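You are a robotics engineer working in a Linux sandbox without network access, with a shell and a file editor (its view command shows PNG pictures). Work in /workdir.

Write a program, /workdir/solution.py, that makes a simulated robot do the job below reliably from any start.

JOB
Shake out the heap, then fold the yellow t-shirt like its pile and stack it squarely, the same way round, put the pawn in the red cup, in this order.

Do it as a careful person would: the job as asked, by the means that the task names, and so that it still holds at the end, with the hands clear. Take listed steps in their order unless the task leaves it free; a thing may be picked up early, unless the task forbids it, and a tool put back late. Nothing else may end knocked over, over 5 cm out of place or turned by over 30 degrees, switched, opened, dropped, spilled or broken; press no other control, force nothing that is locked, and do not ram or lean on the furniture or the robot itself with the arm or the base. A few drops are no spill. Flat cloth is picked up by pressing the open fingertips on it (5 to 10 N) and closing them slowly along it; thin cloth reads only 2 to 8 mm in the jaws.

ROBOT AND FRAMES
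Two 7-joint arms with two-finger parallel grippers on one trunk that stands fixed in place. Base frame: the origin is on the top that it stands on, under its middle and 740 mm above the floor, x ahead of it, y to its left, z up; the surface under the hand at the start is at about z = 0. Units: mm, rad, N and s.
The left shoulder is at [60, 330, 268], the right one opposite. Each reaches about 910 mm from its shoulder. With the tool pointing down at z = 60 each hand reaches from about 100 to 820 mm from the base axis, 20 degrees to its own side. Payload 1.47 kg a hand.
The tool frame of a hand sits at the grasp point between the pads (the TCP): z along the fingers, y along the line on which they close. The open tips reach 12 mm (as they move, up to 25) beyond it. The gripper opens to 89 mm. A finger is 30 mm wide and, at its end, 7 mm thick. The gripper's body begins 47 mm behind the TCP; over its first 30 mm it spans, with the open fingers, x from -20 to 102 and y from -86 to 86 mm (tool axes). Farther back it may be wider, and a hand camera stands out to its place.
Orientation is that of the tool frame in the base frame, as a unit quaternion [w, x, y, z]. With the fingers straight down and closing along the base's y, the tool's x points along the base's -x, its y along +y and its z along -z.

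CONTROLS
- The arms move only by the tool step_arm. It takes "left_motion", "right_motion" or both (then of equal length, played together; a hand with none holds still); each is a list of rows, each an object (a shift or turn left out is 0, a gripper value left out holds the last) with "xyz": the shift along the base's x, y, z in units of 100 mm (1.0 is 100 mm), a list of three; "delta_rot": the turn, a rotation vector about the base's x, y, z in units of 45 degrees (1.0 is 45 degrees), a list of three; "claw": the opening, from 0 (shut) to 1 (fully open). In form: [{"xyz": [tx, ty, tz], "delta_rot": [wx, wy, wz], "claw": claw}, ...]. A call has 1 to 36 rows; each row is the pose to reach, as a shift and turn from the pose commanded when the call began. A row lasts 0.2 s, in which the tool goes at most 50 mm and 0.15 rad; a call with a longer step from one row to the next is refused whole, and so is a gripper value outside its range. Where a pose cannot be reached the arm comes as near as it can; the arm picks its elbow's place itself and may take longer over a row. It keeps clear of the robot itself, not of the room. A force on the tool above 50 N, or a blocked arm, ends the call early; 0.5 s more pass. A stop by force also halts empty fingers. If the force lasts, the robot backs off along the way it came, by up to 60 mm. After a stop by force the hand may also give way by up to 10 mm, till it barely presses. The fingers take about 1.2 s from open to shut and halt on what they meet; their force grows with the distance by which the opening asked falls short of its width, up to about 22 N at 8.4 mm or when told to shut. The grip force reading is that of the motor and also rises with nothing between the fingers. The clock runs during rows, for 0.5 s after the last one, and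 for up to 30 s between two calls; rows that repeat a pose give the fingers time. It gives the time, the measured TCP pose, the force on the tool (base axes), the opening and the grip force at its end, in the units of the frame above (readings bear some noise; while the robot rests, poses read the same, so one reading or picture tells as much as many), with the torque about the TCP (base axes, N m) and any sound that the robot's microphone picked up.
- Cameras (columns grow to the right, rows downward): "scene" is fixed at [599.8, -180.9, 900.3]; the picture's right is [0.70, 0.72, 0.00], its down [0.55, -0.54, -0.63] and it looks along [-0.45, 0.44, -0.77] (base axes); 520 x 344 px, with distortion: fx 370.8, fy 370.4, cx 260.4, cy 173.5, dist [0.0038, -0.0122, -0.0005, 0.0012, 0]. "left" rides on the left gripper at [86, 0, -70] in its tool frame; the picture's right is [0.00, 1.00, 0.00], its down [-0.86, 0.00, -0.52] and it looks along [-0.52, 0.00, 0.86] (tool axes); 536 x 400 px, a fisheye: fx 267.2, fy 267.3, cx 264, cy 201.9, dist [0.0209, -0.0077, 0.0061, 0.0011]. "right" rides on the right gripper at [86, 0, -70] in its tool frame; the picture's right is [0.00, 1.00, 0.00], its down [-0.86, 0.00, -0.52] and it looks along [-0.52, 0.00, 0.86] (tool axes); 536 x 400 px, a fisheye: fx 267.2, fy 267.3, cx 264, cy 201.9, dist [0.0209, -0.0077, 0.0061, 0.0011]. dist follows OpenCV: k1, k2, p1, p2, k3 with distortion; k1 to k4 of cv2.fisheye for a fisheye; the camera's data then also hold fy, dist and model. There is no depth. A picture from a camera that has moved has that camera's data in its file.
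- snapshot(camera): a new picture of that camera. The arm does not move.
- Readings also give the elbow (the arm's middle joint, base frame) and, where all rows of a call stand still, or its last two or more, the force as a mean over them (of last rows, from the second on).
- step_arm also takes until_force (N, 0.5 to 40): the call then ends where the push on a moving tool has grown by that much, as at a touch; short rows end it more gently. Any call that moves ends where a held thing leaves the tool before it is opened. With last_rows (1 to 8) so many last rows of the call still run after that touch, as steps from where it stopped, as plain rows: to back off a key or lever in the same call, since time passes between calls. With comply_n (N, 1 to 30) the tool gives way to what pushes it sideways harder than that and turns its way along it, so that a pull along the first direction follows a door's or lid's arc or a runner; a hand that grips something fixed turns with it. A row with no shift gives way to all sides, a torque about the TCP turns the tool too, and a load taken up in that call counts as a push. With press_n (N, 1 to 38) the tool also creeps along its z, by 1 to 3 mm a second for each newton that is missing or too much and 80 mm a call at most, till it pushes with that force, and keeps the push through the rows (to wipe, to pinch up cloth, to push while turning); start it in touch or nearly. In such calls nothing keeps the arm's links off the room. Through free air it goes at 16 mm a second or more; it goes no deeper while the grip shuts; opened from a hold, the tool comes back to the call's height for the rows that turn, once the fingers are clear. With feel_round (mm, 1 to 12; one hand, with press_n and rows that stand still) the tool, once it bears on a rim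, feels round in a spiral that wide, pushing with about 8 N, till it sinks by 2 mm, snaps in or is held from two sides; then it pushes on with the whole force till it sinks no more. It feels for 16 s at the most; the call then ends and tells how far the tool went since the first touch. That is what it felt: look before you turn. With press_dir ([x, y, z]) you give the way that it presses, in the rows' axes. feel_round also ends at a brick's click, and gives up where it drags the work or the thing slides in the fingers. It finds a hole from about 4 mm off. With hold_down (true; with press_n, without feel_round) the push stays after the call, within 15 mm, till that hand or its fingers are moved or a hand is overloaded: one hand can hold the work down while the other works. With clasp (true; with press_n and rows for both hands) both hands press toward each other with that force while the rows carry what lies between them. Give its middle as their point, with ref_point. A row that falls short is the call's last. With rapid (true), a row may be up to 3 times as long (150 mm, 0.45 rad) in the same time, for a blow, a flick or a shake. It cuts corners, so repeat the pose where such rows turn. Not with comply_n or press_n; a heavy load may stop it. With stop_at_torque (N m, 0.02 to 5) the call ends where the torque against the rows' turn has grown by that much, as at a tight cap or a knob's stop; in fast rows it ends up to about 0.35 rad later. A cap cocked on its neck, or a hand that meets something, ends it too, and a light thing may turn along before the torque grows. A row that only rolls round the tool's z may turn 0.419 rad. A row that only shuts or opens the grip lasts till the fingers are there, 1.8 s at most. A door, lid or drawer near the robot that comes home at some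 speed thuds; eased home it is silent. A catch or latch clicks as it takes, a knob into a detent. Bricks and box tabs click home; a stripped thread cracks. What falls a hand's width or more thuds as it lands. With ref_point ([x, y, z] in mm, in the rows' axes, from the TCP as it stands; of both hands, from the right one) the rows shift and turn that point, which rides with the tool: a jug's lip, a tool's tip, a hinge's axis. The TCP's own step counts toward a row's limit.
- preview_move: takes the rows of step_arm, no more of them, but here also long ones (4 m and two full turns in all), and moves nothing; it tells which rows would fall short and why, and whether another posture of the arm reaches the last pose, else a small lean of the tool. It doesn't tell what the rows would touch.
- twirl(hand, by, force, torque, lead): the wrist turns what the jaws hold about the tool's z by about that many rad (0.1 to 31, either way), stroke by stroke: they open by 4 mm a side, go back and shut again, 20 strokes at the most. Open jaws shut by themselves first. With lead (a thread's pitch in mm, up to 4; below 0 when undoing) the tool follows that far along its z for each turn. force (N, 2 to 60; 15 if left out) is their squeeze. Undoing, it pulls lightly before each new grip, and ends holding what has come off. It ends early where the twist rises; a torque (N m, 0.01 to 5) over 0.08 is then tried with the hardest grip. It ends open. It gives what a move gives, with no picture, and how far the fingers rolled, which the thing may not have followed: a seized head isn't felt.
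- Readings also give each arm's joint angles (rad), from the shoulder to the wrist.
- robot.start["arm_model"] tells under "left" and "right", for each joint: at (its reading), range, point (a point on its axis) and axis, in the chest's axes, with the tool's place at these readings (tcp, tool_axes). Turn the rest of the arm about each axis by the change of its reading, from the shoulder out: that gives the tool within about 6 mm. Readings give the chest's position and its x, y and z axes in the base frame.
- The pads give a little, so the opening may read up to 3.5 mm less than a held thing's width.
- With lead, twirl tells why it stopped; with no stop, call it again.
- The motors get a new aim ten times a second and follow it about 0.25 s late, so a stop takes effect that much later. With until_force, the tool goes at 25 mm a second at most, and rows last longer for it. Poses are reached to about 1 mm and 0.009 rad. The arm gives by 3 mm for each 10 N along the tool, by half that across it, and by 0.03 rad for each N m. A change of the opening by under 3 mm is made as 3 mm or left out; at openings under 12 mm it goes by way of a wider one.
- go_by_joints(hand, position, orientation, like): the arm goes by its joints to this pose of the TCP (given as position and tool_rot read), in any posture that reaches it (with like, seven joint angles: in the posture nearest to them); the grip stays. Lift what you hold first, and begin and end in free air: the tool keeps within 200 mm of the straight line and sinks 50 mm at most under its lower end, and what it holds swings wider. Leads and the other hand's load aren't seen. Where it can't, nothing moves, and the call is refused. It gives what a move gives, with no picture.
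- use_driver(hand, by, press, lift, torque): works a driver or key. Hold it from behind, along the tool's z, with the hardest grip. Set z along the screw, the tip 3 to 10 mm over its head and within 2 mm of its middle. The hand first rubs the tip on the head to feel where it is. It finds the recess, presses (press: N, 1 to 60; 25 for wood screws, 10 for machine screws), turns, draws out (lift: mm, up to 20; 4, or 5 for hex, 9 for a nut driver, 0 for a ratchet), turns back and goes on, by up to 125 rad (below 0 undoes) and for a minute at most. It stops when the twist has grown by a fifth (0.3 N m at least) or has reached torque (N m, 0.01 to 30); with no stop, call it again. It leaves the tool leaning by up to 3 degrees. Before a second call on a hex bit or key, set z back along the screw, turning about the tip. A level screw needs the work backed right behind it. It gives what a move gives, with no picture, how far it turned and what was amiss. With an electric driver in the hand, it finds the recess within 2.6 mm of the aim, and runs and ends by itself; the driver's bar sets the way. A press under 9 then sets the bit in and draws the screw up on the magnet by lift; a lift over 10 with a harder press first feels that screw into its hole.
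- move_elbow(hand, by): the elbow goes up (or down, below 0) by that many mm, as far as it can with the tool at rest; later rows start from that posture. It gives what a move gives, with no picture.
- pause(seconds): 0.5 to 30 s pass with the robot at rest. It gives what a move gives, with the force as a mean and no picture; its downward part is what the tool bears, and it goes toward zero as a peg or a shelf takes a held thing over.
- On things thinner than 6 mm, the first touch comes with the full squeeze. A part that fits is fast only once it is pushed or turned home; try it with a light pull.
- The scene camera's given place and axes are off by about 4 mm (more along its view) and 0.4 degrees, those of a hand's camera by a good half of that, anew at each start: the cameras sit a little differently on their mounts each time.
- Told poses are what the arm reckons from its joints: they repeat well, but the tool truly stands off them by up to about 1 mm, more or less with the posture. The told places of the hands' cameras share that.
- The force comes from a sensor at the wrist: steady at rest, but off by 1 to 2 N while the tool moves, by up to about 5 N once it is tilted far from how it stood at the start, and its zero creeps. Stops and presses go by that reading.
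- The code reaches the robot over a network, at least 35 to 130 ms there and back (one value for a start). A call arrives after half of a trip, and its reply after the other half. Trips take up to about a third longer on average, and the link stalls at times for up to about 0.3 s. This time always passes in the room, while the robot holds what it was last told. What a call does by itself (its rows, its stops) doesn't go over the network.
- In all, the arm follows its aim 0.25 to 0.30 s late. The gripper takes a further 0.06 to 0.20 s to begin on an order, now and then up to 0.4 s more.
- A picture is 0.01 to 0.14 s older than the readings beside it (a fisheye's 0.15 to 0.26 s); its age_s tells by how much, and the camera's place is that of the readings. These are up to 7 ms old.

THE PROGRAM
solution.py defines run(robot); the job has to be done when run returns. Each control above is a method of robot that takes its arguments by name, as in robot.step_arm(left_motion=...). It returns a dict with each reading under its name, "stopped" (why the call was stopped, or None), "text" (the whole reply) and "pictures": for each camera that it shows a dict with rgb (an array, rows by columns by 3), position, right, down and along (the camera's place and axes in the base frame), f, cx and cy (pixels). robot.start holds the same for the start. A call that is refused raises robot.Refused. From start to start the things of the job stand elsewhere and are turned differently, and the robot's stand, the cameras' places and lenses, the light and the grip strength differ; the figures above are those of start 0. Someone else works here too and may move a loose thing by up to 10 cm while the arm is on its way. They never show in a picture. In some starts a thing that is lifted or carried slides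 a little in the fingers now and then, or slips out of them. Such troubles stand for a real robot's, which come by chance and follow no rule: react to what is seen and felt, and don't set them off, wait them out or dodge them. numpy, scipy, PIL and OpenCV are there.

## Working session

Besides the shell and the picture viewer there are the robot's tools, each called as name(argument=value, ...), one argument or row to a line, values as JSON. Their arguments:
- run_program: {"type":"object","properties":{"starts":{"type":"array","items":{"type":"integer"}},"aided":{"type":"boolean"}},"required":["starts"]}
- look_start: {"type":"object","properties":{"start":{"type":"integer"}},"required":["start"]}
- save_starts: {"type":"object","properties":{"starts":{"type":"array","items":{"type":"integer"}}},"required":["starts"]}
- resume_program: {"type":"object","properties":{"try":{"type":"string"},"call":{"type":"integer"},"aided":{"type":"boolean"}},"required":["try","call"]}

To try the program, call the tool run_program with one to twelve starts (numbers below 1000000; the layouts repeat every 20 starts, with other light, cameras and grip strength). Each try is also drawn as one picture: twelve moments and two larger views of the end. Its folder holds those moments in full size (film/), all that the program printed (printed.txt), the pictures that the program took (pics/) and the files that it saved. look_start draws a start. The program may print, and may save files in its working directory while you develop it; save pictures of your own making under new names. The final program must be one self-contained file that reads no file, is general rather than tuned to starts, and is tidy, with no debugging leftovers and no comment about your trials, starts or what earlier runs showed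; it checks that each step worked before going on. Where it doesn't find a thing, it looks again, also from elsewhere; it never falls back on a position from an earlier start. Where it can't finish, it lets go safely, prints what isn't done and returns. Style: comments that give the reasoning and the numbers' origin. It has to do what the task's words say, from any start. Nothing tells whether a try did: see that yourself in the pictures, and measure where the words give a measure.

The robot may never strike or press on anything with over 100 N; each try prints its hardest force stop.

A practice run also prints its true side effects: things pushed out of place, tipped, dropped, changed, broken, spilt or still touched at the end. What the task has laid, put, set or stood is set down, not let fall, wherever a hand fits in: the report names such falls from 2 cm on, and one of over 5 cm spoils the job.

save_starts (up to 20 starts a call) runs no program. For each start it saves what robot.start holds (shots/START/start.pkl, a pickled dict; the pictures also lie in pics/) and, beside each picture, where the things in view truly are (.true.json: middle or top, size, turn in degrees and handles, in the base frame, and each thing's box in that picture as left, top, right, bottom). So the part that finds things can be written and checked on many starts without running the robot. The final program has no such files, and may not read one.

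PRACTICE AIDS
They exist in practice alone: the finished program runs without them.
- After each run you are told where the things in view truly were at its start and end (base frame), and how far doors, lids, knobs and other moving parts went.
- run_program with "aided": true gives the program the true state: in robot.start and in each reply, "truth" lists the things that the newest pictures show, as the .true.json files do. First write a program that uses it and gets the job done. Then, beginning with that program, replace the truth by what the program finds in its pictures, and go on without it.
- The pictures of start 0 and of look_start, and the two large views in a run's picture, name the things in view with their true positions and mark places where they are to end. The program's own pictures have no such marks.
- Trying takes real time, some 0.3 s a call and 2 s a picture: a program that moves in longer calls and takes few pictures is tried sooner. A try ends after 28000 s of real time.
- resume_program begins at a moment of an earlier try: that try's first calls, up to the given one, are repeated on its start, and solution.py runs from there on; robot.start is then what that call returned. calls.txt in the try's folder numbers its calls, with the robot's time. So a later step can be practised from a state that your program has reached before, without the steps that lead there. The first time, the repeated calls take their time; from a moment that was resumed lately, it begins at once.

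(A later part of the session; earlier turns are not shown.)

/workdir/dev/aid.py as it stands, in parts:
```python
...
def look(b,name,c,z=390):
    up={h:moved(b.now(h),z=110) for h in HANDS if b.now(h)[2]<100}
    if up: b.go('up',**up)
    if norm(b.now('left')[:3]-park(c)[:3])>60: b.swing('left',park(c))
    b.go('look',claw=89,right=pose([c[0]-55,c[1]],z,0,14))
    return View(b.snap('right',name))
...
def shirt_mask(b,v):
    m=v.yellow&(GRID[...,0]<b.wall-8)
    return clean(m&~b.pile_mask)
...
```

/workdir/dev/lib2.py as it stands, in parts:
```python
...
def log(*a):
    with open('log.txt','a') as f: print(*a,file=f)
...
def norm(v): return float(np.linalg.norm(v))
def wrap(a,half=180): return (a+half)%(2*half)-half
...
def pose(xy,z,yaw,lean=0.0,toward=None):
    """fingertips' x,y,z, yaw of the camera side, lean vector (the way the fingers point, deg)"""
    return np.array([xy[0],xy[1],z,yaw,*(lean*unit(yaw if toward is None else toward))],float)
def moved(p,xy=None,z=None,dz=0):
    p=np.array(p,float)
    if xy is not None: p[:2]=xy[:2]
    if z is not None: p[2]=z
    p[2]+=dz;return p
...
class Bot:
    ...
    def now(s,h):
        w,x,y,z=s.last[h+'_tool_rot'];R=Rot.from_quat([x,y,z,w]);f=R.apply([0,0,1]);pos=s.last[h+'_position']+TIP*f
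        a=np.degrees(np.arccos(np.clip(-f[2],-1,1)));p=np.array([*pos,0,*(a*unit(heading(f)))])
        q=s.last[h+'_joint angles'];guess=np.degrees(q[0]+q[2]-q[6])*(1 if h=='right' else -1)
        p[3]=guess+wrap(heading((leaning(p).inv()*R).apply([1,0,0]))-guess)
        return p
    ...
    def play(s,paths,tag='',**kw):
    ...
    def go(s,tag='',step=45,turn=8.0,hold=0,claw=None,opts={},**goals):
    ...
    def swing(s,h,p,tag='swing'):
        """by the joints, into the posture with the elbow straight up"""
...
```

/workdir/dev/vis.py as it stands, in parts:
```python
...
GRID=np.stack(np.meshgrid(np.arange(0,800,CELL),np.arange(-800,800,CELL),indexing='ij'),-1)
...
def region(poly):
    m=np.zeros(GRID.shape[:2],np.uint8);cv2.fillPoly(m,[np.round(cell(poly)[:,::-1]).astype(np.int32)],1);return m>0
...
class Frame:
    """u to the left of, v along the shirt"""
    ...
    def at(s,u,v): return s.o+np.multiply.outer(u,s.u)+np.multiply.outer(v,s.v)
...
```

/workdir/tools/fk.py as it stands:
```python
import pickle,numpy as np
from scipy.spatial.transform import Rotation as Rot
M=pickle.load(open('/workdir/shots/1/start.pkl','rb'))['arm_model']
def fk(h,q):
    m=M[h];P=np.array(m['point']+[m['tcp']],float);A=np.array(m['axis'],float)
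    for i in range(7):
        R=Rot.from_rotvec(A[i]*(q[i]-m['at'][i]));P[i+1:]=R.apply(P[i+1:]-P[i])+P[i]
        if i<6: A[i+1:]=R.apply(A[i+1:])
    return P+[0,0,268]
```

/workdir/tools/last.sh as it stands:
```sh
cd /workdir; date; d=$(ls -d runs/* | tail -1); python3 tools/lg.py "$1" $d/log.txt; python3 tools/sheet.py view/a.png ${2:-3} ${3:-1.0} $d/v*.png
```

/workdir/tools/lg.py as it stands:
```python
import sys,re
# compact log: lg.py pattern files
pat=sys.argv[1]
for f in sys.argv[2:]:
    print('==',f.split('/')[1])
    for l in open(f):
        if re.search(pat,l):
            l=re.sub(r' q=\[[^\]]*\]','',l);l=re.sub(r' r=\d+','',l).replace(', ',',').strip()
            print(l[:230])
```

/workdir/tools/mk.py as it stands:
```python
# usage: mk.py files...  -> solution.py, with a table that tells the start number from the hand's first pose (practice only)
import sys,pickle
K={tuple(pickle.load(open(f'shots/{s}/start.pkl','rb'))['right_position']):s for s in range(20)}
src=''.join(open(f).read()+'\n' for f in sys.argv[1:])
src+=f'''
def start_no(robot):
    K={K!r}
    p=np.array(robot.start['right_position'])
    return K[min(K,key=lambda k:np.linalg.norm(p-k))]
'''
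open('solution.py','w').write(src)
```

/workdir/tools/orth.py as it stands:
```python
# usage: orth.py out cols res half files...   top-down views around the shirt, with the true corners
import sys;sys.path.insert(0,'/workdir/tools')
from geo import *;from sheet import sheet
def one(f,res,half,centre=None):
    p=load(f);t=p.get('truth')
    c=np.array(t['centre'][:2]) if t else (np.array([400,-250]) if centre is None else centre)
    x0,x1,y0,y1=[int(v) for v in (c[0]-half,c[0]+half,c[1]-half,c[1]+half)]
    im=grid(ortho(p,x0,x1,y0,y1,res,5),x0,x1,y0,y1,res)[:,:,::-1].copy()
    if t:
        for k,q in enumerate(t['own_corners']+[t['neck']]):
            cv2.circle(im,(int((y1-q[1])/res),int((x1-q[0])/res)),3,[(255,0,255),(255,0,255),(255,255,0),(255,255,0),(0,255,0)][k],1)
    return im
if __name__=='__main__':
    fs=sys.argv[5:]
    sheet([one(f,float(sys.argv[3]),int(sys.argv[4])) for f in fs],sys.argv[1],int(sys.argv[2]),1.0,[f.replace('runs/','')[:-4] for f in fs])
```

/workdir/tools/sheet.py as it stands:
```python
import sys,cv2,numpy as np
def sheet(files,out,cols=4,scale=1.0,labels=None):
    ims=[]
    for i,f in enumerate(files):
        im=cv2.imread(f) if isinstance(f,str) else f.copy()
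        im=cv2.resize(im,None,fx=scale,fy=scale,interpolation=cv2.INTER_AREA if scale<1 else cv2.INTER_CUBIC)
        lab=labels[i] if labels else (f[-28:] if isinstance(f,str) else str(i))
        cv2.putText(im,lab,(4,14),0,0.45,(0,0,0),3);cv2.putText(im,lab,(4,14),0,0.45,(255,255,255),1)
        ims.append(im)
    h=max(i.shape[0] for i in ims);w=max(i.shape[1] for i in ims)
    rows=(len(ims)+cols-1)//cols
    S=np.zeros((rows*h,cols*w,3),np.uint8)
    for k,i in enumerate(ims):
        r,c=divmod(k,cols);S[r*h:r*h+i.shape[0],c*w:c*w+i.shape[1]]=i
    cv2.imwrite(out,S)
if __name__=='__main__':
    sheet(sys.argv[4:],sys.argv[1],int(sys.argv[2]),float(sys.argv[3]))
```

```bash
cd /workdir; d=$(ls -d runs/* | tail -1); sed 's/, /,/g; s/ g=[0-9.]*//g; s/ o=[0-9.]*//g; s/ r=[0-9]*//' $d/log.txt | cut -c1-330; python3 - <<'E'
import sys;sys.path.insert(0,'tools')
from fk import *
for q4 in (0,0.3,0.6,2.8,3.0,3.159): P=fk('right',[0,0,0,q4,0,0,0]);print(q4,np.linalg.norm(P[5]-P[1]))
E
```

```text
[1] t=132.1 swing R[360,-370,120,-90,10,10] F[-0.1,0.1,0.3] q=[-0.6,-0.6,0.3,2.8,0.6,0.8,0.9] 
[2] t=134.5 swing L[360,-190,120,-90,10,-10] F[0.0,0.1,-0.5] q=[0.6,0.4,0.5,1.9,-0.4,0.7,-0.2] 
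TRY {'yaw': {'left': -90,'right': -90},'in': {'left': 10,'right': 10}} 330 12
[3] t=135.7 try L[331,-210,14,-90,12,-10] F[-0.9,-0.1,-0.5] q=[0.8,0.6,0.3,1.9,-0.7,0.5,0.0] R[329,-350,13,-90,12,10] F[-0.2,0.3,-0.4] q=[-0.3,-0.3,0.3,3.0,1.0,0.3,0.6] 
TRY {'yaw': {'left': -90,'right': -90},'in': {'left': 10,'right': 10}} 300 0
[4] t=136.7 try L[299,-210,14,-90,0,-10] F[-0.3,-0.1,-0.7] q=[0.6,0.6,0.5,1.9,-0.4,0.6,-0.2] R[301,-350,15,-90,0,10] F[0.2,-0.3,0.4] q=[-0.5,-0.3,0.4,3.0,0.6,0.6,0.9] 
TRY {'yaw': {'left': -90,'right': -90},'in': {'left': 10,'right': 10}} 300 12
[5] t=139.7 try L[300,-210,14,-90,12,-10] F[0.0,0.3,-0.9] q=[0.8,0.6,0.3,2.0,-0.7,0.5,0.1] R[300,-350,14,-90,12,10] F[0.4,-0.2,0.3] q=[0.5,-0.8,-1.4,3.1,-1.2,0.5,1.9] 
TRY {'yaw': {'left': -90,'right': -90},'in': {'left': 10,'right': 10}} 280 12
[6] t=141.2 try L[280,-211,14,-90,12,-10] F[0.0,0.1,-0.8] q=[0.9,0.5,0.3,2.0,-0.7,0.5,0.2] R[280,-349,14,-90,12,10] F[0.2,-0.2,0.4] q=[0.4,-1.2,-1.5,3.2,-1.5,1.0,2.0] 
TRY {'yaw': {'left': -90,'right': -90},'in': {'left': 10,'right': 10}} 300 20
[7] t=142.3 try L[300,-210,14,-90,20,-10] F[-0.4,0.0,0.0] q=[1.0,0.5,0.2,2.0,-0.9,0.5,0.3] R[292,-350,14,-90,16,10] F[-0.1,-0.2,0.2] q=[0.4,-1.2,-1.6,3.2,-1.5,0.8,2.0]  NOTE right hand out of reach,approached as far as the arm can: row 2 (row 2: joint 4 at its end (1 is at the shoulder); short by 6.0 mm and 0.07 rad)
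TRY {'yaw': {'left': -90,'right': -90},'in': {'left': 10,'right': 10}} 260 0
[8] t=143.7 try L[260,-210,13,-90,0,-10] F[-0.2,-0.2,-0.3] q=[0.7,0.6,0.5,2.0,-0.4,0.5,-0.1] R[260,-350,14,-90,0,10] F[0.6,-0.2,0.5] q=[0.6,-1.1,-1.4,3.1,-1.2,1.1,2.0] 
[9] t=145.1 up L[359,-190,120,-90,10,-10] F[-0.3,0.6,-0.8] q=[0.6,0.4,0.5,1.9,-0.4,0.7,-0.2] R[360,-370,120,-90,10,10] F[0.0,-0.1,0.0] q=[0.8,-1.2,-1.1,2.8,-1.0,1.2,2.1] 
[10] t=147.5 swing L[400,169,299,-30,0,0] F[-0.1,-0.5,-0.5] q=[0.4,-0.4,0.0,2.1,0.0,1.4,-0.1] 
[11] t=150.4 swing R[360,-370,120,-90,10,7] F[0.0,-0.2,0.3] q=[-1.0,-0.8,0.7,2.8,0.8,1.0,0.7] 
[12] t=154.3 swing L[360,-190,120,90,10,-7] F[-0.2,-0.2,-0.7] q=[1.2,0.4,-0.2,1.9,-0.0,0.7,2.7] 
TRY {'yaw': {'left': 90,'right': -90},'in': {'left': 7,'right': 7}} 330 12
[13] t=155.8 try L[330,-210,14,90,12,-7] F[0.1,0.3,-0.3] q=[1.3,0.6,-0.2,1.9,-0.1,0.5,2.8] R[330,-350,14,-90,12,7] F[0.4,-0.3,0.1] q=[-0.6,-0.3,0.6,3.0,1.1,0.3,0.6] 
TRY {'yaw': {'left': 90,'right': -90},'in': {'left': 7,'right': 7}} 300 0
[14] t=156.8 try L[300,-211,14,90,0,-7] F[-0.3,0.1,-0.4] q=[1.2,0.6,-0.0,1.9,0.1,0.6,2.6] R[300,-349,14,-90,0,7] F[0.3,0.0,0.4] q=[-0.7,-0.4,0.7,3.0,0.7,0.6,0.9] 
TRY {'yaw': {'left': 90,'right': -90},'in': {'left': 7,'right': 7}} 300 12
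[15] t=159.8 try L[300,-209,14,90,12,-7] F[-0.5,-0.2,-0.5] q=[1.4,0.6,-0.2,2.0,-0.1,0.5,2.9] R[300,-350,14,-90,12,7] F[0.1,-0.1,-0.3] q=[0.4,-0.6,-1.1,3.1,-1.1,0.4,1.9] 
TRY {'yaw': {'left': 90,'right': -90},'in': {'left': 7,'right': 7}} 280 12
[16] t=160.6 try L[280,-210,14,90,12,-7] F[-0.6,0.3,-0.7] q=[1.5,0.5,-0.3,2.0,-0.1,0.4,2.9] R[297,-351,14,-90,12,7] F[0.2,0.2,0.2] q=[0.4,-0.6,-1.1,3.1,-1.1,0.4,1.9]  NOTE right hand out of reach,approached as far as the arm can: row 1 (row 1: the arm would meet the robot's body; short by 18.0 mm and 0.0 rad)
TRY {'yaw': {'left': 90,'right': -90},'in': {'left': 7,'right': 7}} 300 20
[17] t=162.8 try L[300,-209,14,90,21,-7] F[0.1,-0.2,-0.7] q=[1.7,0.6,-0.5,2.0,-0.1,0.4,3.0] R[301,-349,13,-90,18,7] F[0.2,0.0,0.3] q=[0.5,-0.8,-1.4,3.2,-1.5,0.5,2.1] 
TRY {'yaw': {'left': 90,'right': -90},'in': {'left': 7,'right': 7}} 260 0
[18] t=164.2 try L[260,-210,14,90,0,-7] F[-0.1,-0.4,-0.5] q=[1.4,0.5,-0.2,1.9,0.3,0.6,2.6] R[260,-350,14,-90,0,7] F[0.7,-0.3,0.0] q=[0.6,-0.9,-1.3,3.1,-1.1,0.9,2.0] 
[19] t=166.4 up L[360,-190,120,90,10,-7] F[-0.4,0.2,-0.1] q=[1.4,0.4,-0.4,1.9,0.1,0.7,2.6] R[360,-370,120,-90,10,7] F[0.3,0.0,-0.1] q=[0.7,-1.1,-1.0,2.8,-0.9,1.0,2.0] 
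[20] t=170.2 swing L[400,170,300,-30,0,0] F[-0.2,-0.2,0.1] q=[0.5,-0.4,-0.0,2.1,-0.0,1.4,-0.1] 
0 635.9772994660002
0.3 648.0161720114431
0.6 645.6006330309881
2.8 240.28363927109405
3.0 180.99110851570197
3.159 134.0046177052808
```

```bash
cd /workdir; cat > dev/c3.py <<'E'
def packet(b,c,name):
    m=shirt_mask(b,look(b,name,np.array(c),260))
    (cx,cy),(w,h),a=cv2.minAreaRect(GRID[m].astype(np.float32));fr=Frame([cx,cy],wrap(a,45));log('packet',fr.o,fr.a,w,h)
    return fr,fr.uv(GRID[m])
def slide(b,c,to,turn,N,yaw,rate):
    p=pose(c,14,yaw)
    b.swing('right',moved(p,z=100))
    b.go('over',right=[moved(p,z=40),p],claw=89,step=[40,15]);b.play({'right':[(b.now('right'),89)]*4},'press',press_n=N)
    p=b.now('right');n=int(max(abs(turn)/rate,norm(to-c)/10))+1
    b.play({'right':[(p+np.r_[to-c,0,turn,0,0]*k,89) for k in np.linspace(0,1,n+1)[1:]]},'spin',press_n=N)
def run(robot):
    b=Bot(robot);pl=Frame([350,10],-9)
    b.pile_mask=region(pl.at(np.array([-125,110,110,-125]),np.array([-120,-120,120,120])))
    fr,uv=packet(b,[530,-275],'packet')
    slide(b,fr.o,fr.o-[60,0],0,10,0,8);fr,uv=packet(b,[490,-275],'slid')
    slide(b,fr.o,fr.o,-90,12,fr.a,8);fr,uv=packet(b,[490,-275],'a')
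    slide(b,fr.o,fr.o,-90,12,fr.a+90,22);fr,uv=packet(b,[490,-275],'b')
    slide(b,fr.o,fr.o,-90,2,fr.a,8);fr,uv=packet(b,[490,-275],'c')
    slide(b,fr.o,fr.o,-90,25,fr.a+90,8);fr,uv=packet(b,[490,-275],'d')
E
python3 tools/mk.py dev/lib2.py dev/vis.py dev/aid.py dev/c3.py
```

```text
(no output)
```

resume_program(
  try="008_start10",
  call=57,
  aided=true,
)

```text
start 10: the program ran to its end; ended at 185 s after 37 calls; force stops 0; side effects: none; picture: runs/013_start10/film.png
truly, at the start (base frame, mm): yellow t-shirt middle [319.0, -237.0, 35.0], its own corners (two of the hem, then the upper outer ends) [[418.0, -219.0, 2.0], [331.0, -200.0, 2.0], [241.0, -174.0, 6.0], [357.0, -329.0, 1.0]], the middle of its top edge [223.0, -274.0, 8.0], 22% lying open; pawn middle [170.0, 366.0, 23.0], turned -97.0 degrees; red cup middle [354.0, 343.0, 29.0], turned -96.0 degrees; folded yellow t-shirt middle [350.0, 10.0, 30.0], turned -99.0 degrees; folded yellow t-shirt middle [342.0, 4.0, 10.0], turned -101.0 degrees
truly, at the end (base frame, mm): yellow t-shirt middle [462.0, -270.0, 19.0], its own corners (two of the hem, then the upper outer ends) [[542.0, -244.0, 23.0], [541.0, -215.0, 12.0], [454.0, -233.0, 14.0], [444.0, -316.0, 11.0]], the middle of its top edge [541.0, -232.0, 17.0], 21% lying open; pawn middle [170.0, 366.0, 23.0], turned -97.0 degrees; red cup middle [354.0, 343.0, 29.0], turned -96.0 degrees; folded yellow t-shirt middle [350.0, 10.0, 30.0], turned -99.0 degrees; folded yellow t-shirt middle [342.0, 4.0, 10.0], turned -101.0 degrees; folded green shorts middle [246.0, -587.0, 23.0], turned -89.0 degrees
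```

```bash
sh /workdir/tools/last.sh '^packet|STOP|REFUS|spin' 3 0.9
```

```text
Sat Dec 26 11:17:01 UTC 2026
== 013_start10
packet [ 542. -270.] 0.0 212.0 192.0
[6] t=137.3 spin R[486,-269,-3,0,0,0] F[2.8,0.2,8.2] o=90.0 g=3.0
[7] t=138.4 up R[481,-270,102,0,0,0] F[0.4,0.0,0.0] o=88.4 g=0.1 STOP stopped in row 3 (right hand): the held thing left the tool; the commanded pose is now the measured one
packet [ 484. -273.] 0.0 210.0 192.0
[13] t=147.3 spin R[487,-273,-7,-90,0,0] F[0.2,0.3,8.8] o=91.2 g=1.9
packet [ 480.0663147  -269.25967407] 3.0127875804901123 196.7802734375 193.83697509765625
[20] t=159.0 spin R[483,-268,-4,3,1,1] F[0.5,0.1,9.2] o=90.4 g=2.9
packet [ 477.90151978 -265.22766113] 3.1798300743103027 192.48097229003906 195.0325927734375
[27] t=169.0 spin R[478,-265,4,-87,0,0] F[0.2,0.0,0.8] o=88.8 g=0.7
packet [ 474.62374878 -264.49093628] 25.97439193725586 197.82386779785156 192.0150146484375
[34] t=182.2 spin R[479,-264,-27,26,1,0] F[-1.0,-1.0,16.9] o=91.6 g=0.0
[35] t=183.6 up R[474,-265,99,26,0,0] F[0.0,0.0,-0.1] o=88.4 g=0.0 STOP stopped in row 4 (right hand): the held thing left the tool; the commanded pose is now the measured one
packet [ 472.00314331 -277.17547607] 19.44003677368164 194.92164611816406 171.7351837158203
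```

View /workdir/view/a.png

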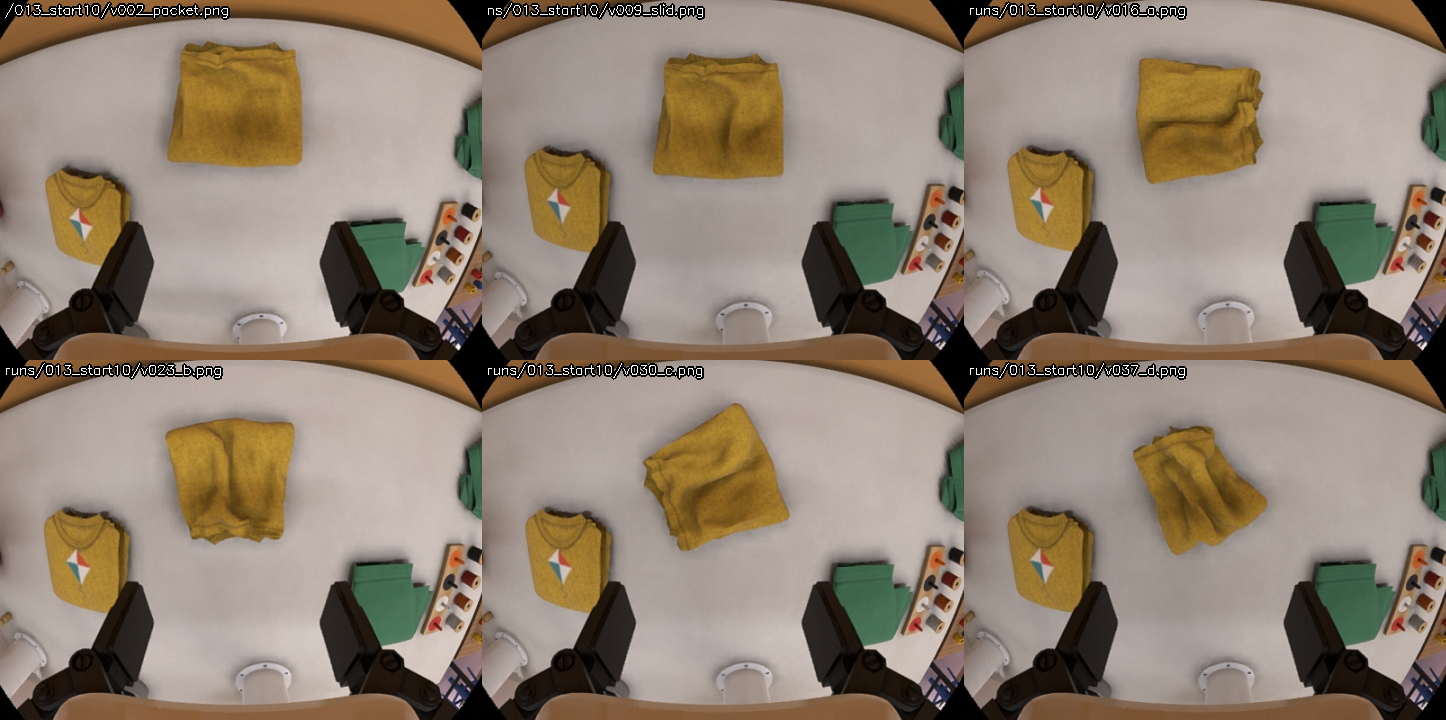

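```bash
cd /workdir; python3 tools/orth.py view/a.png 5 1.5 230 $(for s in 0 3 5 7 10 13 17 1 8 12; do ls runs/008_start$s/v*side?.png | sort | tail -1; done); grep -h "snap right side" runs/008_start{0,3,5,7,10,13,17,1,8,12}/log.txt | awk 'NR%4==0' | cut -c1-200; ls runs/006_start1 | head -20
```

```text
[49] snap right sides {'own_corners': [[313, -67, 18], [319, 18, 18], [552, -13, 14], [553, -79, 20]], 'neck': [679, -32, 2], 'top_z': 36, 'lies_open': 0.58}
[49] snap right sides {'own_corners': [[320, -251, 18], [329, -160, 28], [553, -212, 17], [567, -273, 22]], 'neck': [678, -226, 2], 'top_z': 36, 'lies_open': 0.57}
[49] snap right sides {'own_corners': [[273, -301, 13], [267, -221, 15], [520, -251, 28], [501, -309, 30]], 'neck': [630, -278, 2], 'top_z': 35, 'lies_open': 0.58}
[49] snap right sides {'own_corners': [[266, -300, 19], [282, -209, 25], [502, -255, 7], [502, -337, 34]], 'neck': [635, -287, 2], 'top_z': 38, 'lies_open': 0.56}
[49] snap right sides {'own_corners': [[277, -303, 17], [280, -226, 28], [533, -214, 28], [488, -327, 13]], 'neck': [631, -282, 2], 'top_z': 47, 'lies_open': 0.57}
[49] snap right sides {'own_corners': [[272, -290, 21], [271, -152, 9], [508, -247, 20], [518, -346, 27]], 'neck': [632, -282, 2], 'top_z': 41, 'lies_open': 0.58}
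[49] snap right sides {'own_corners': [[273, -305, 16], [270, -201, 21], [508, -247, 20], [495, -340, 16]], 'neck': [632, -277, 2], 'top_z': 48, 'lies_open': 0.58}
[49] snap right sideh {'own_corners': [[265, -341, 17], [302, -216, 27], [515, -224, 25], [525, -296, 13]], 'neck': [635, -257, 2], 'top_z': 43, 'lies_open': 0.53}
[49] snap right sideh {'own_corners': [[266, -334, 16], [304, -234, 23], [518, -221, 19], [513, -308, 21]], 'neck': [634, -264, 2], 'top_z': 41, 'lies_open': 0.56}
[49] snap right sideh {'own_corners': [[307, -322, 20], [283, -222, 17], [526, -225, 28], [527, -300, 18]], 'neck': [633, -272, 2], 'top_z': 34, 'lies_open': 0.54}
calls.txt
film
film.png
log.txt
pics
printed.txt
solution.py
v012_sleeves.json
v012_sleeves.png
v016_hang.json
v016_hang.png
v022_flat.json
v022_flat.png
```

View /workdir/view/a.png

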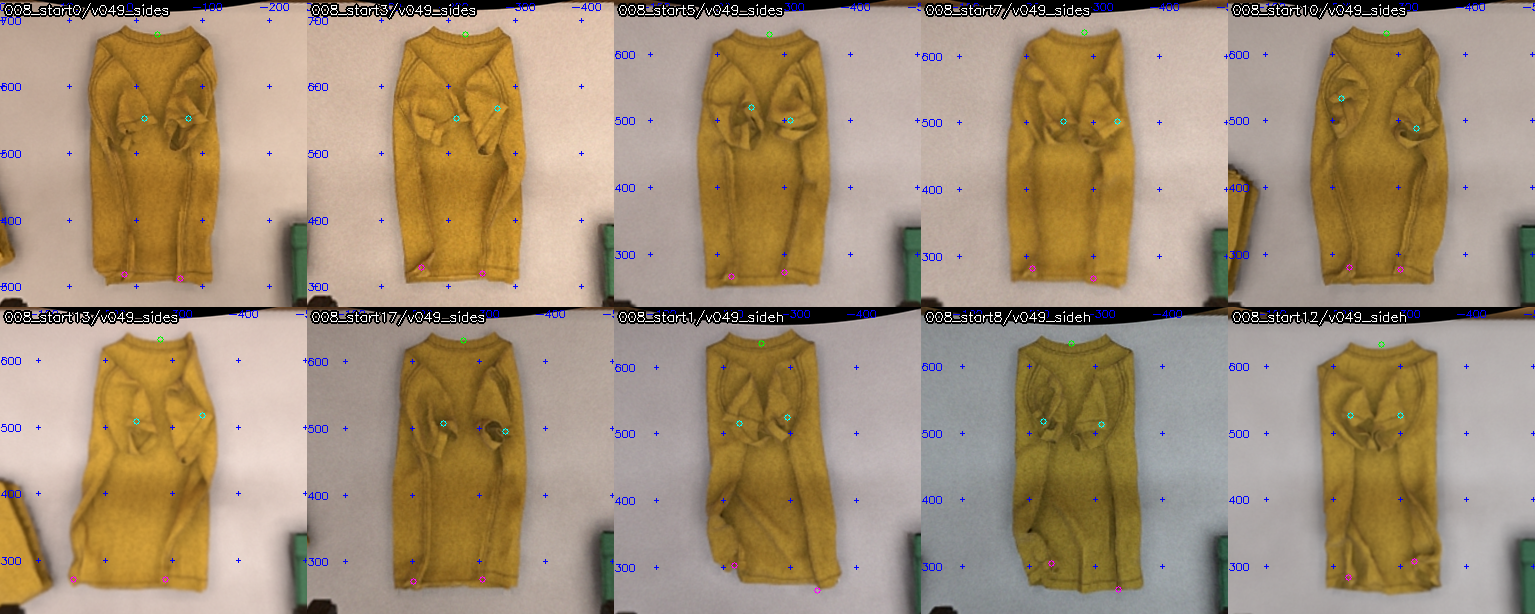

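```bash
cd /workdir; ls; ls dev tools; wc -l dev/*.py; cat dev/lib2.py
```

```text
dev
pics
runs
shots
solution.py
start0
tools
view
dev:
aid.py
c1.py
c2.py
c3.py
e1.py
e2.py
e3.py
e4.py
e5.py
e6.py
lib0.py
lib1.py
lib2.py
vis.py

tools:
fk.py
geo.py
last.sh
lg.py
mk.py
orth.py
sheet.py
tab.py
   45 dev/aid.py
   39 dev/c1.py
   15 dev/c2.py
   19 dev/c3.py
   16 dev/e1.py
   20 dev/e2.py
   37 dev/e3.py
   32 dev/e4.py
   79 dev/e5.py
   80 dev/e6.py
   58 dev/lib0.py
   83 dev/lib1.py
  120 dev/lib2.py
   46 dev/vis.py
  689 total
import time, json, pickle
import numpy as np, cv2
from scipy.spatial.transform import Rotation as Rot
HANDS=('left','right')
SHOULDER={'left':np.array([60.,330,268]),'right':np.array([60.,-330,268])}
T0=time.time();TIP=24.5
def log(*a):
    with open('log.txt','a') as f: print(*a,file=f)
def unit(deg): return np.array([np.cos(np.radians(deg)),np.sin(np.radians(deg))])
def heading(v): return float(np.degrees(np.arctan2(v[1],v[0])))
def norm(v): return float(np.linalg.norm(v))
def wrap(a,half=180): return (a+half)%(2*half)-half
def azimuth(h,p): return heading(np.asarray(p[:2],float)-SHOULDER[h][:2])
def pose(xy,z,yaw,lean=0.0,toward=None):
    """fingertips' x,y,z, yaw of the camera side, lean vector (the way the fingers point, deg)"""
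    return np.array([xy[0],xy[1],z,yaw,*(lean*unit(yaw if toward is None else toward))],float)
def moved(p,xy=None,z=None,dz=0):
    p=np.array(p,float)
    if xy is not None: p[:2]=xy[:2]
    if z is not None: p[2]=z
    p[2]+=dz;return p
def leaning(p): return Rot.from_rotvec([p[5],-p[4],0],degrees=True)
def rotation(p): return leaning(p)*Rot.from_euler('xz',[180,p[3]],degrees=True)
def tcp(p): return p[:3]-TIP*rotation(p).apply([0,0,1])
def stretch_of(h,p):
    top=p[:3]-(247+TIP)*rotation(p).apply([0,0,1])
    return norm(top-76*leaning(p).apply([*unit(azimuth(h,top)),0])-SHOULDER[h])
HULL=np.array([[104,0,-85],[104,0,-115],[-65,0,-125],[-65,0,-165],[0,62,-75],[0,-62,-75],[0,50,-270],[0,-50,-270],[50,0,-270],[-50,0,-270]],float)
class Bot:
    wall=680
    def __init__(s,robot):
        s.r=robot;s.last=robot.start;s.n=0;s.truth=robot.start.get('truth');s.claw={h:89 for h in HANDS}
    def now(s,h):
        w,x,y,z=s.last[h+'_tool_rot'];R=Rot.from_quat([x,y,z,w]);f=R.apply([0,0,1]);pos=s.last[h+'_position']+TIP*f
        a=np.degrees(np.arccos(np.clip(-f[2],-1,1)));p=np.array([*pos,0,*(a*unit(heading(f)))])
        q=s.last[h+'_joint angles'];guess=np.degrees(q[0]+q[2]-q[6])*(1 if h=='right' else -1)
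        p[3]=guess+wrap(heading((leaning(p).inv()*R).apply([1,0,0]))-guess)
        return p
    def note(s,tag,hands=HANDS):
        l=s.last
        log(f"[{s.n}] t={l['time_s']:.1f} r={time.time()-T0:.0f} {tag}",*[f"{h[0].upper()}{s.now(h).round().astype(int).tolist()} F{l[h+'_contact_force']} o={l[h+'_opening']} g={l[h+'_gripper_force']} q={np.round(l[h+'_joint angles'],1).tolist()}" for h in hands],('STOP '+l['stopped'][:110]) if l['stopped'] else '',*['NOTE '+x[:150] for x in l['text'].split('\n') if any(k in x for k in('short','sound','hardest press','reach','clear'))])
    def play(s,paths,tag='',**kw):
        n=max(len(p) for p in paths.values())
        for a in range(0,n,36):
            args={}
            for h,p in paths.items():
                p0=s.now(h);r0=rotation(p0).inv();t0=tcp(p0);rows=[]
                for i in range(a,min(n,a+36)):
                    q,claw=p[min(i,len(p)-1)]
                    row={'xyz':((tcp(q)-t0)/100).tolist(),'delta_rot':((rotation(q)*r0).as_rotvec()/(np.pi/4)).tolist()}
                    if claw is not None: s.claw[h]=claw
                    row['claw']=float(np.clip(s.claw[h]/89,0,1))
                    rows.append(row)
                args[h+'_motion']=rows
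            s.last=s.r.step_arm(**args,**kw);s.n+=1;s.note(tag,paths)
            if s.last['stopped']: break
        return s.last
    def go(s,tag='',step=45,turn=8.0,hold=0,claw=None,opts={},**goals):
        goals={h:(g if isinstance(g,list) else [g]) for h,g in goals.items()}
        cur={h:s.now(h) for h in goals};paths={h:[] for h in goals}
        for k in range(max(len(g) for g in goals.values())):
            nxt={h:np.array(g[min(k,len(g)-1)],float) for h,g in goals.items()}
            st=step[k] if isinstance(step,list) else step;cl=claw[k] if isinstance(claw,list) else claw
            n=max(1,*[int(np.ceil(max(norm((nxt[h]-cur[h])[:3])/st,norm((nxt[h]-cur[h])[3:])/turn))) for h in goals])
            for h in goals: paths[h]+=[(cur[h]+(nxt[h]-cur[h])*i/n,cl) for i in range(1,n+1)]
            cur=nxt
        for h in paths: paths[h]+=[paths[h][-1]]*hold
        return s.play(paths,tag,**opts)
    def by(s,h,dx=0,dy=0,dz=0): return s.now(h)+[dx,dy,dz,0,0,0]
    def snap(s,c,name=None):
        r=s.r.snapshot(camera=c);s.n+=1;p=r['pictures'][c]
        t=None
        if 'truth' in r:
            s.truth=r['truth'];t=s.shirt()
        log(f'[{s.n}] snap',c,name,{k:np.round(t[k]).astype(int).tolist() if k!='lies_open' else t[k] for k in('own_corners','neck','top_z','lies_open')} if t else '')
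        if name:
            cv2.imwrite(f'v{s.n:03d}_{name}.png',p['rgb'][:,:,::-1])
            json.dump({**{k:(v.tolist() if isinstance(v,np.ndarray) else v) for k,v in p.items() if k!='rgb'},'truth':t},open(f'v{s.n:03d}_{name}.json','w'))
        return p
    def shirt(s):
        return next((t for t in s.truth if t['name']=='yellow t-shirt'),None)
    def home(s):
        L,R=s.now('left'),s.now('right')
        way=[pose([380,200],370,L[3])]
        if L[0]<200: way=[pose([300,560],360,L[3]-35),pose([430,330],370,L[3]-70)]
        s.go('home',left=way,right=pose([420,-250],330,R[3]))
        L,R=s.now('left'),s.now('right')
        s.go('roll',left=pose(L,L[2],-30),right=pose(R,R[2],10),turn=22)
    def stance(s,h,points,closing,prefer=None,lean0=0):
        """yaw and lean (about the closing line) that reach all the points"""
        best=None
        for yaw in (closing+90,closing-90):
            az=azimuth(h,points[0]);yaw=az+wrap(yaw-az)
            for lean in range(-20,51,5):
                c=abs(lean-lean0)+0.1*abs(yaw-(az if prefer is None else prefer))
                for P in points:
                    p=pose(P,P[2] if len(P)>2 else 0,yaw,lean);d=stretch_of(h,p)
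                    c+=3*(max(0,d-625)+max(0,165-d)+max(0,abs(yaw-azimuth(h,P))-150)+max(0,(rotation(p).apply(HULL)[:,0].max()+p[0])-(s.wall-15)))
                if best is None or c<best[0]: best=(c,yaw,lean)
        if best[0]>70: log('POOR stance',h,points,best)
        return pose(points[0],0,best[1],best[2])
    def pinch(s,targets,inward=None,opening=30,press=7,z=4,clear=70):
        """targets: hand->pose of where the fingers meet; inward: hand->unit vector toward the finger that stays put"""
        st={h:moved(p,p[:2]-(inward[h]*opening/2 if inward else 0),z+15*np.sin(np.radians(norm(p[4:])))*0.8) for h,p in targets.items()}
        s.go('over',claw=opening,step=[45,35,10],**{h:[moved(p,dz=clear),moved(p,dz=10),moved(p,dz=0)] for h,p in st.items()})
        paths={}
        for h,p in targets.items():
            a=s.now(h);d=np.r_[p[:2]-st[h][:2],0,0,0,0]
            paths[h]=[(a,opening)]+[(a+d*(1-o/opening),o) for o in (opening*.7,13,0)]+[(a+d,0)]
        s.play(paths,'pinch',press_n=press)
        return all(s.last[h+'_opening']>1.5 for h in targets)

    def swing(s,h,p,tag='swing'):
        """by the joints, into the posture with the elbow straight up"""
        sg=1 if h=='right' else -1;az=azimuth(h,p);r=norm(tcp(p)[:2]-SHOULDER[h][:2])
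        like=[sg*np.radians(az),(r-480)/300+(330-p[2])/500,0,2.0,0,1.2,sg*np.radians(az-p[3])]
        x,y,z,w=rotation(p).as_quat()
        try: s.last=s.r.go_by_joints(hand=h,position=tcp(p).tolist(),orientation=[w,x,y,z],like=like)
        except s.r.Refused as e: log('REFUSED',e);return s.go(tag,**{h:p})
        s.n+=1;s.note(tag,[h])
```

```bash
cd /workdir; cat dev/vis.py; cat dev/aid.py
```

```text
from scipy import ndimage, optimize
CELL=2.0
GRID=np.stack(np.meshgrid(np.arange(0,800,CELL),np.arange(-800,800,CELL),indexing='ij'),-1)
BLIND=np.array([[0,400],[0,345],[85,300],[135,232],[170,232],[192,290],[178,348],[356,348],[342,290],[364,232],[398,232],[450,300],[536,345],[536,400]])
def project(p,X):
    d=np.asarray(X,float)-p['position'];x,y,z=d@p['right'],d@p['down'],d@p['along'];k=p['dist']
    r=np.hypot(x,y)+1e-9;t=np.arctan2(r,z);t2=t*t
    s=np.where(t<1.3,t*(1+t2*(k[0]+t2*(k[1]+t2*(k[2]+t2*k[3])))),9)/r
    return np.stack([p['f']*x*s+p['cx'],p['fy']*y*s+p['cy']],-1)
def cell(xy): return (np.asarray(xy,float)[...,:2]-GRID[0,0])/CELL
def region(poly):
    m=np.zeros(GRID.shape[:2],np.uint8);cv2.fillPoly(m,[np.round(cell(poly)[:,::-1]).astype(np.int32)],1);return m>0
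class View:
    def __init__(s,p,z=4.0):
        ok=np.zeros(p['rgb'].shape[:2],np.uint8);cv2.circle(ok,(int(p['cx']),int(p['cy'])),285,1,-1);cv2.fillPoly(ok,[BLIND],0);ok[:2]=0;ok[:,:2]=0;ok[:,-2:]=0
        uv=project(p,np.dstack([GRID,np.full(GRID.shape[:2],z)])).astype(np.float32)
        s.seen=cv2.remap(ok,uv,None,cv2.INTER_NEAREST)>0
        rgb=cv2.remap(cv2.GaussianBlur(p['rgb'].astype(np.float32),(0,0),0.7),uv,None,cv2.INTER_LINEAR)+1
        near=s.seen&(np.linalg.norm(GRID-p['position'][:2],axis=2)<400)&(GRID[...,0]<650)
        c=rgb[near];pale=c[(c[:,2]>0.55*c[:,0])&(c[:,0]>0.7*c[:,1])&(c.min(1)>60)]
        s.rgb=rgb/np.median(pale,0);r,g,b=np.moveaxis(s.rgb,2,0)
        s.yellow=s.seen&(b<0.62*r)&(g>0.62*r)&(g<1.0*r)&(r>0.12)
        s.print_=s.seen&(((g>1.5*r)&(b>g))|((g<0.5*r)&(r>0.5)))
def largest(m):
    lab,n=ndimage.label(m)
    return lab==1+np.argmax(np.bincount(lab.ravel())[1:]) if n else m
def clean(m):
    m=ndimage.binary_fill_holes(cv2.morphologyEx(m.astype(np.uint8),cv2.MORPH_OPEN,np.ones((3,3))))
    return largest(m)
BODY=np.array([[143,0],[144,222],[144,325],[125,343],[48,380],[0,370]],float)
BODY=np.vstack([BODY,BODY[-2::-1]*[-1,1]])
SLEEVE=np.array([[144,195],[200,195],[235,290],[200,335],[144,350]],float)
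class Frame:
    """u to the left of, v along the shirt"""
    def __init__(s,o,a): s.o=np.array(o,float);s.a=a;s.v=unit(a);s.u=unit(a+90)
    def at(s,u,v): return s.o+np.multiply.outer(u,s.u)+np.multiply.outer(v,s.v)
    def uv(s,P): d=np.asarray(P)[...,:2]-s.o;return np.stack([d@s.u,d@s.v],-1)
def fit_shirt(mask):
    pts=GRID[mask][::7];c=pts.mean(0)
    sd=(ndimage.distance_transform_edt(~mask)-ndimage.distance_transform_edt(mask))*CELL
    E=np.vstack([np.linspace(a,b,max(2,int(np.linalg.norm(b-a)/12)),endpoint=False) for a,b in zip(BODY,np.roll(BODY,-1,0)) if not(abs(a[0]+b[0])>260 and a[1]+b[1]>440)])
    def res(q):
        f=Frame(q[:2],q[2]);return ndimage.map_coordinates(sd,cell(f.at(E[:,0],E[:,1])).T,order=1,mode='nearest')
    starts=sorted(([*(c-190*unit(a)),a] for a in range(0,360,10)),key=lambda q:np.abs(res(q)).mean())[:4]
    best=min((optimize.least_squares(res,q,loss='soft_l1',f_scale=3,diff_step=None,x_scale=[1,1,.3]) for q in starts),key=lambda r:r.cost)
    return Frame(best.x[:2],wrap(best.x[2])),np.abs(best.fun)
def both(x,yc,z,half,lean=15,yl=0,yr=0,out=0):
    L,R=pose([x,yc+half],z,yl,lean,-90),pose([x,yc-half],z,yr,lean,90)
    L[4]+=out;R[4]+=out;return dict(left=L,right=R)
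def ways(*w): return {h:[k[h] for k in w] for h in w[0]}
def park(c): return pose([400,max(c[1]+400,170)],300,-30)
def look(b,name,c,z=390):
    up={h:moved(b.now(h),z=110) for h in HANDS if b.now(h)[2]<100}
    if up: b.go('up',**up)
    if norm(b.now('left')[:3]-park(c)[:3])>60: b.swing('left',park(c))
    b.go('look',claw=89,right=pose([c[0]-55,c[1]],z,0,14))
    return View(b.snap('right',name))
def let_go(b,hands=HANDS,opening=30):
    b.go('open',claw=opening,**{h:b.now(h) for h in hands})
def aided_flat(b):
    heap=b.shirt();c=np.array(heap['centre'])[:2];b.wall=c[0]+358
    b.home()
    tipsxy=sorted([np.array(p[:2]) for p in heap['own_corners'][2:]],key=lambda p:-p[1])
    A=heap['neck'][0]<c[0]
    for h,p in zip(HANDS,tipsxy):
        d=(p-c)/norm(p-c)
        b.pinch({h:pose(p-d*(14 if A else 20),0,{'left':0,'right':-70 if A else -20}[h])},opening=35,clear=130)
        if h=='left': b.go('up',left=b.by('left',0,30,30))
    yc=c[1]-40
    up={h:b.by(h,dz=120) for h in HANDS}
    x0,x1=(240,560) if A else (560,250)
    b.go('lift',**ways(up,both(400,yc,370,195),both(x0,yc,300,195),both(x1,yc+(0 if A else 40),20,195)),step=[45,45,45,40])
    let_go(b);look(b,'sleeves',[400,yc])
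    t=b.shirt();H=sorted([np.array(p[:2]) for p in t['own_corners'][:2]],key=lambda p:-p[1])
    e=(H[0]-H[1])/norm(H[0]-H[1]);n=np.array([e[1],-e[0]]);n*=np.sign(n@(np.array(t['centre'][:2])-H[0]))
    a=heading(e)
    b.pinch({'left':pose(H[0]-e*8+n*22,0,a-180,15),'right':pose(H[1]+e*8+n*22,0,a,0)},{h:n for h in HANDS},30)
    half=norm(H[0]-H[1])/2-7
    B=lambda x,z,out=0: both(x,yc,z,half,15,-90,90,out)
    up={h:b.by(h,dz=120) for h in HANDS}
    if A: b.go('lay',**ways(up,B(450,390),B(b.wall-50,385,30),B(b.wall-400,12)),step=[45,45,45,40])
    else: b.go('lay',**ways(up,B(400,390),B(b.wall-420,385),B(b.wall-70,12,15)),step=[45,45,45,40])
    let_go(b)
    return np.array([b.wall-230,yc])
def shirt_mask(b,v):
    m=v.yellow&(GRID[...,0]<b.wall-8)
    return clean(m&~b.pile_mask)
def true_pile(b):
    t=max([t for t in b.r.start['truth'] if t['name'].startswith('folded yellow')],key=lambda t:t['centre'][2])
    f=Frame(t['centre'][:2],t['yaw']+90);b.pile=f
    b.pile_mask=region(f.at(np.array([-125,110,110,-125]),np.array([-120,-120,120,120])))
```

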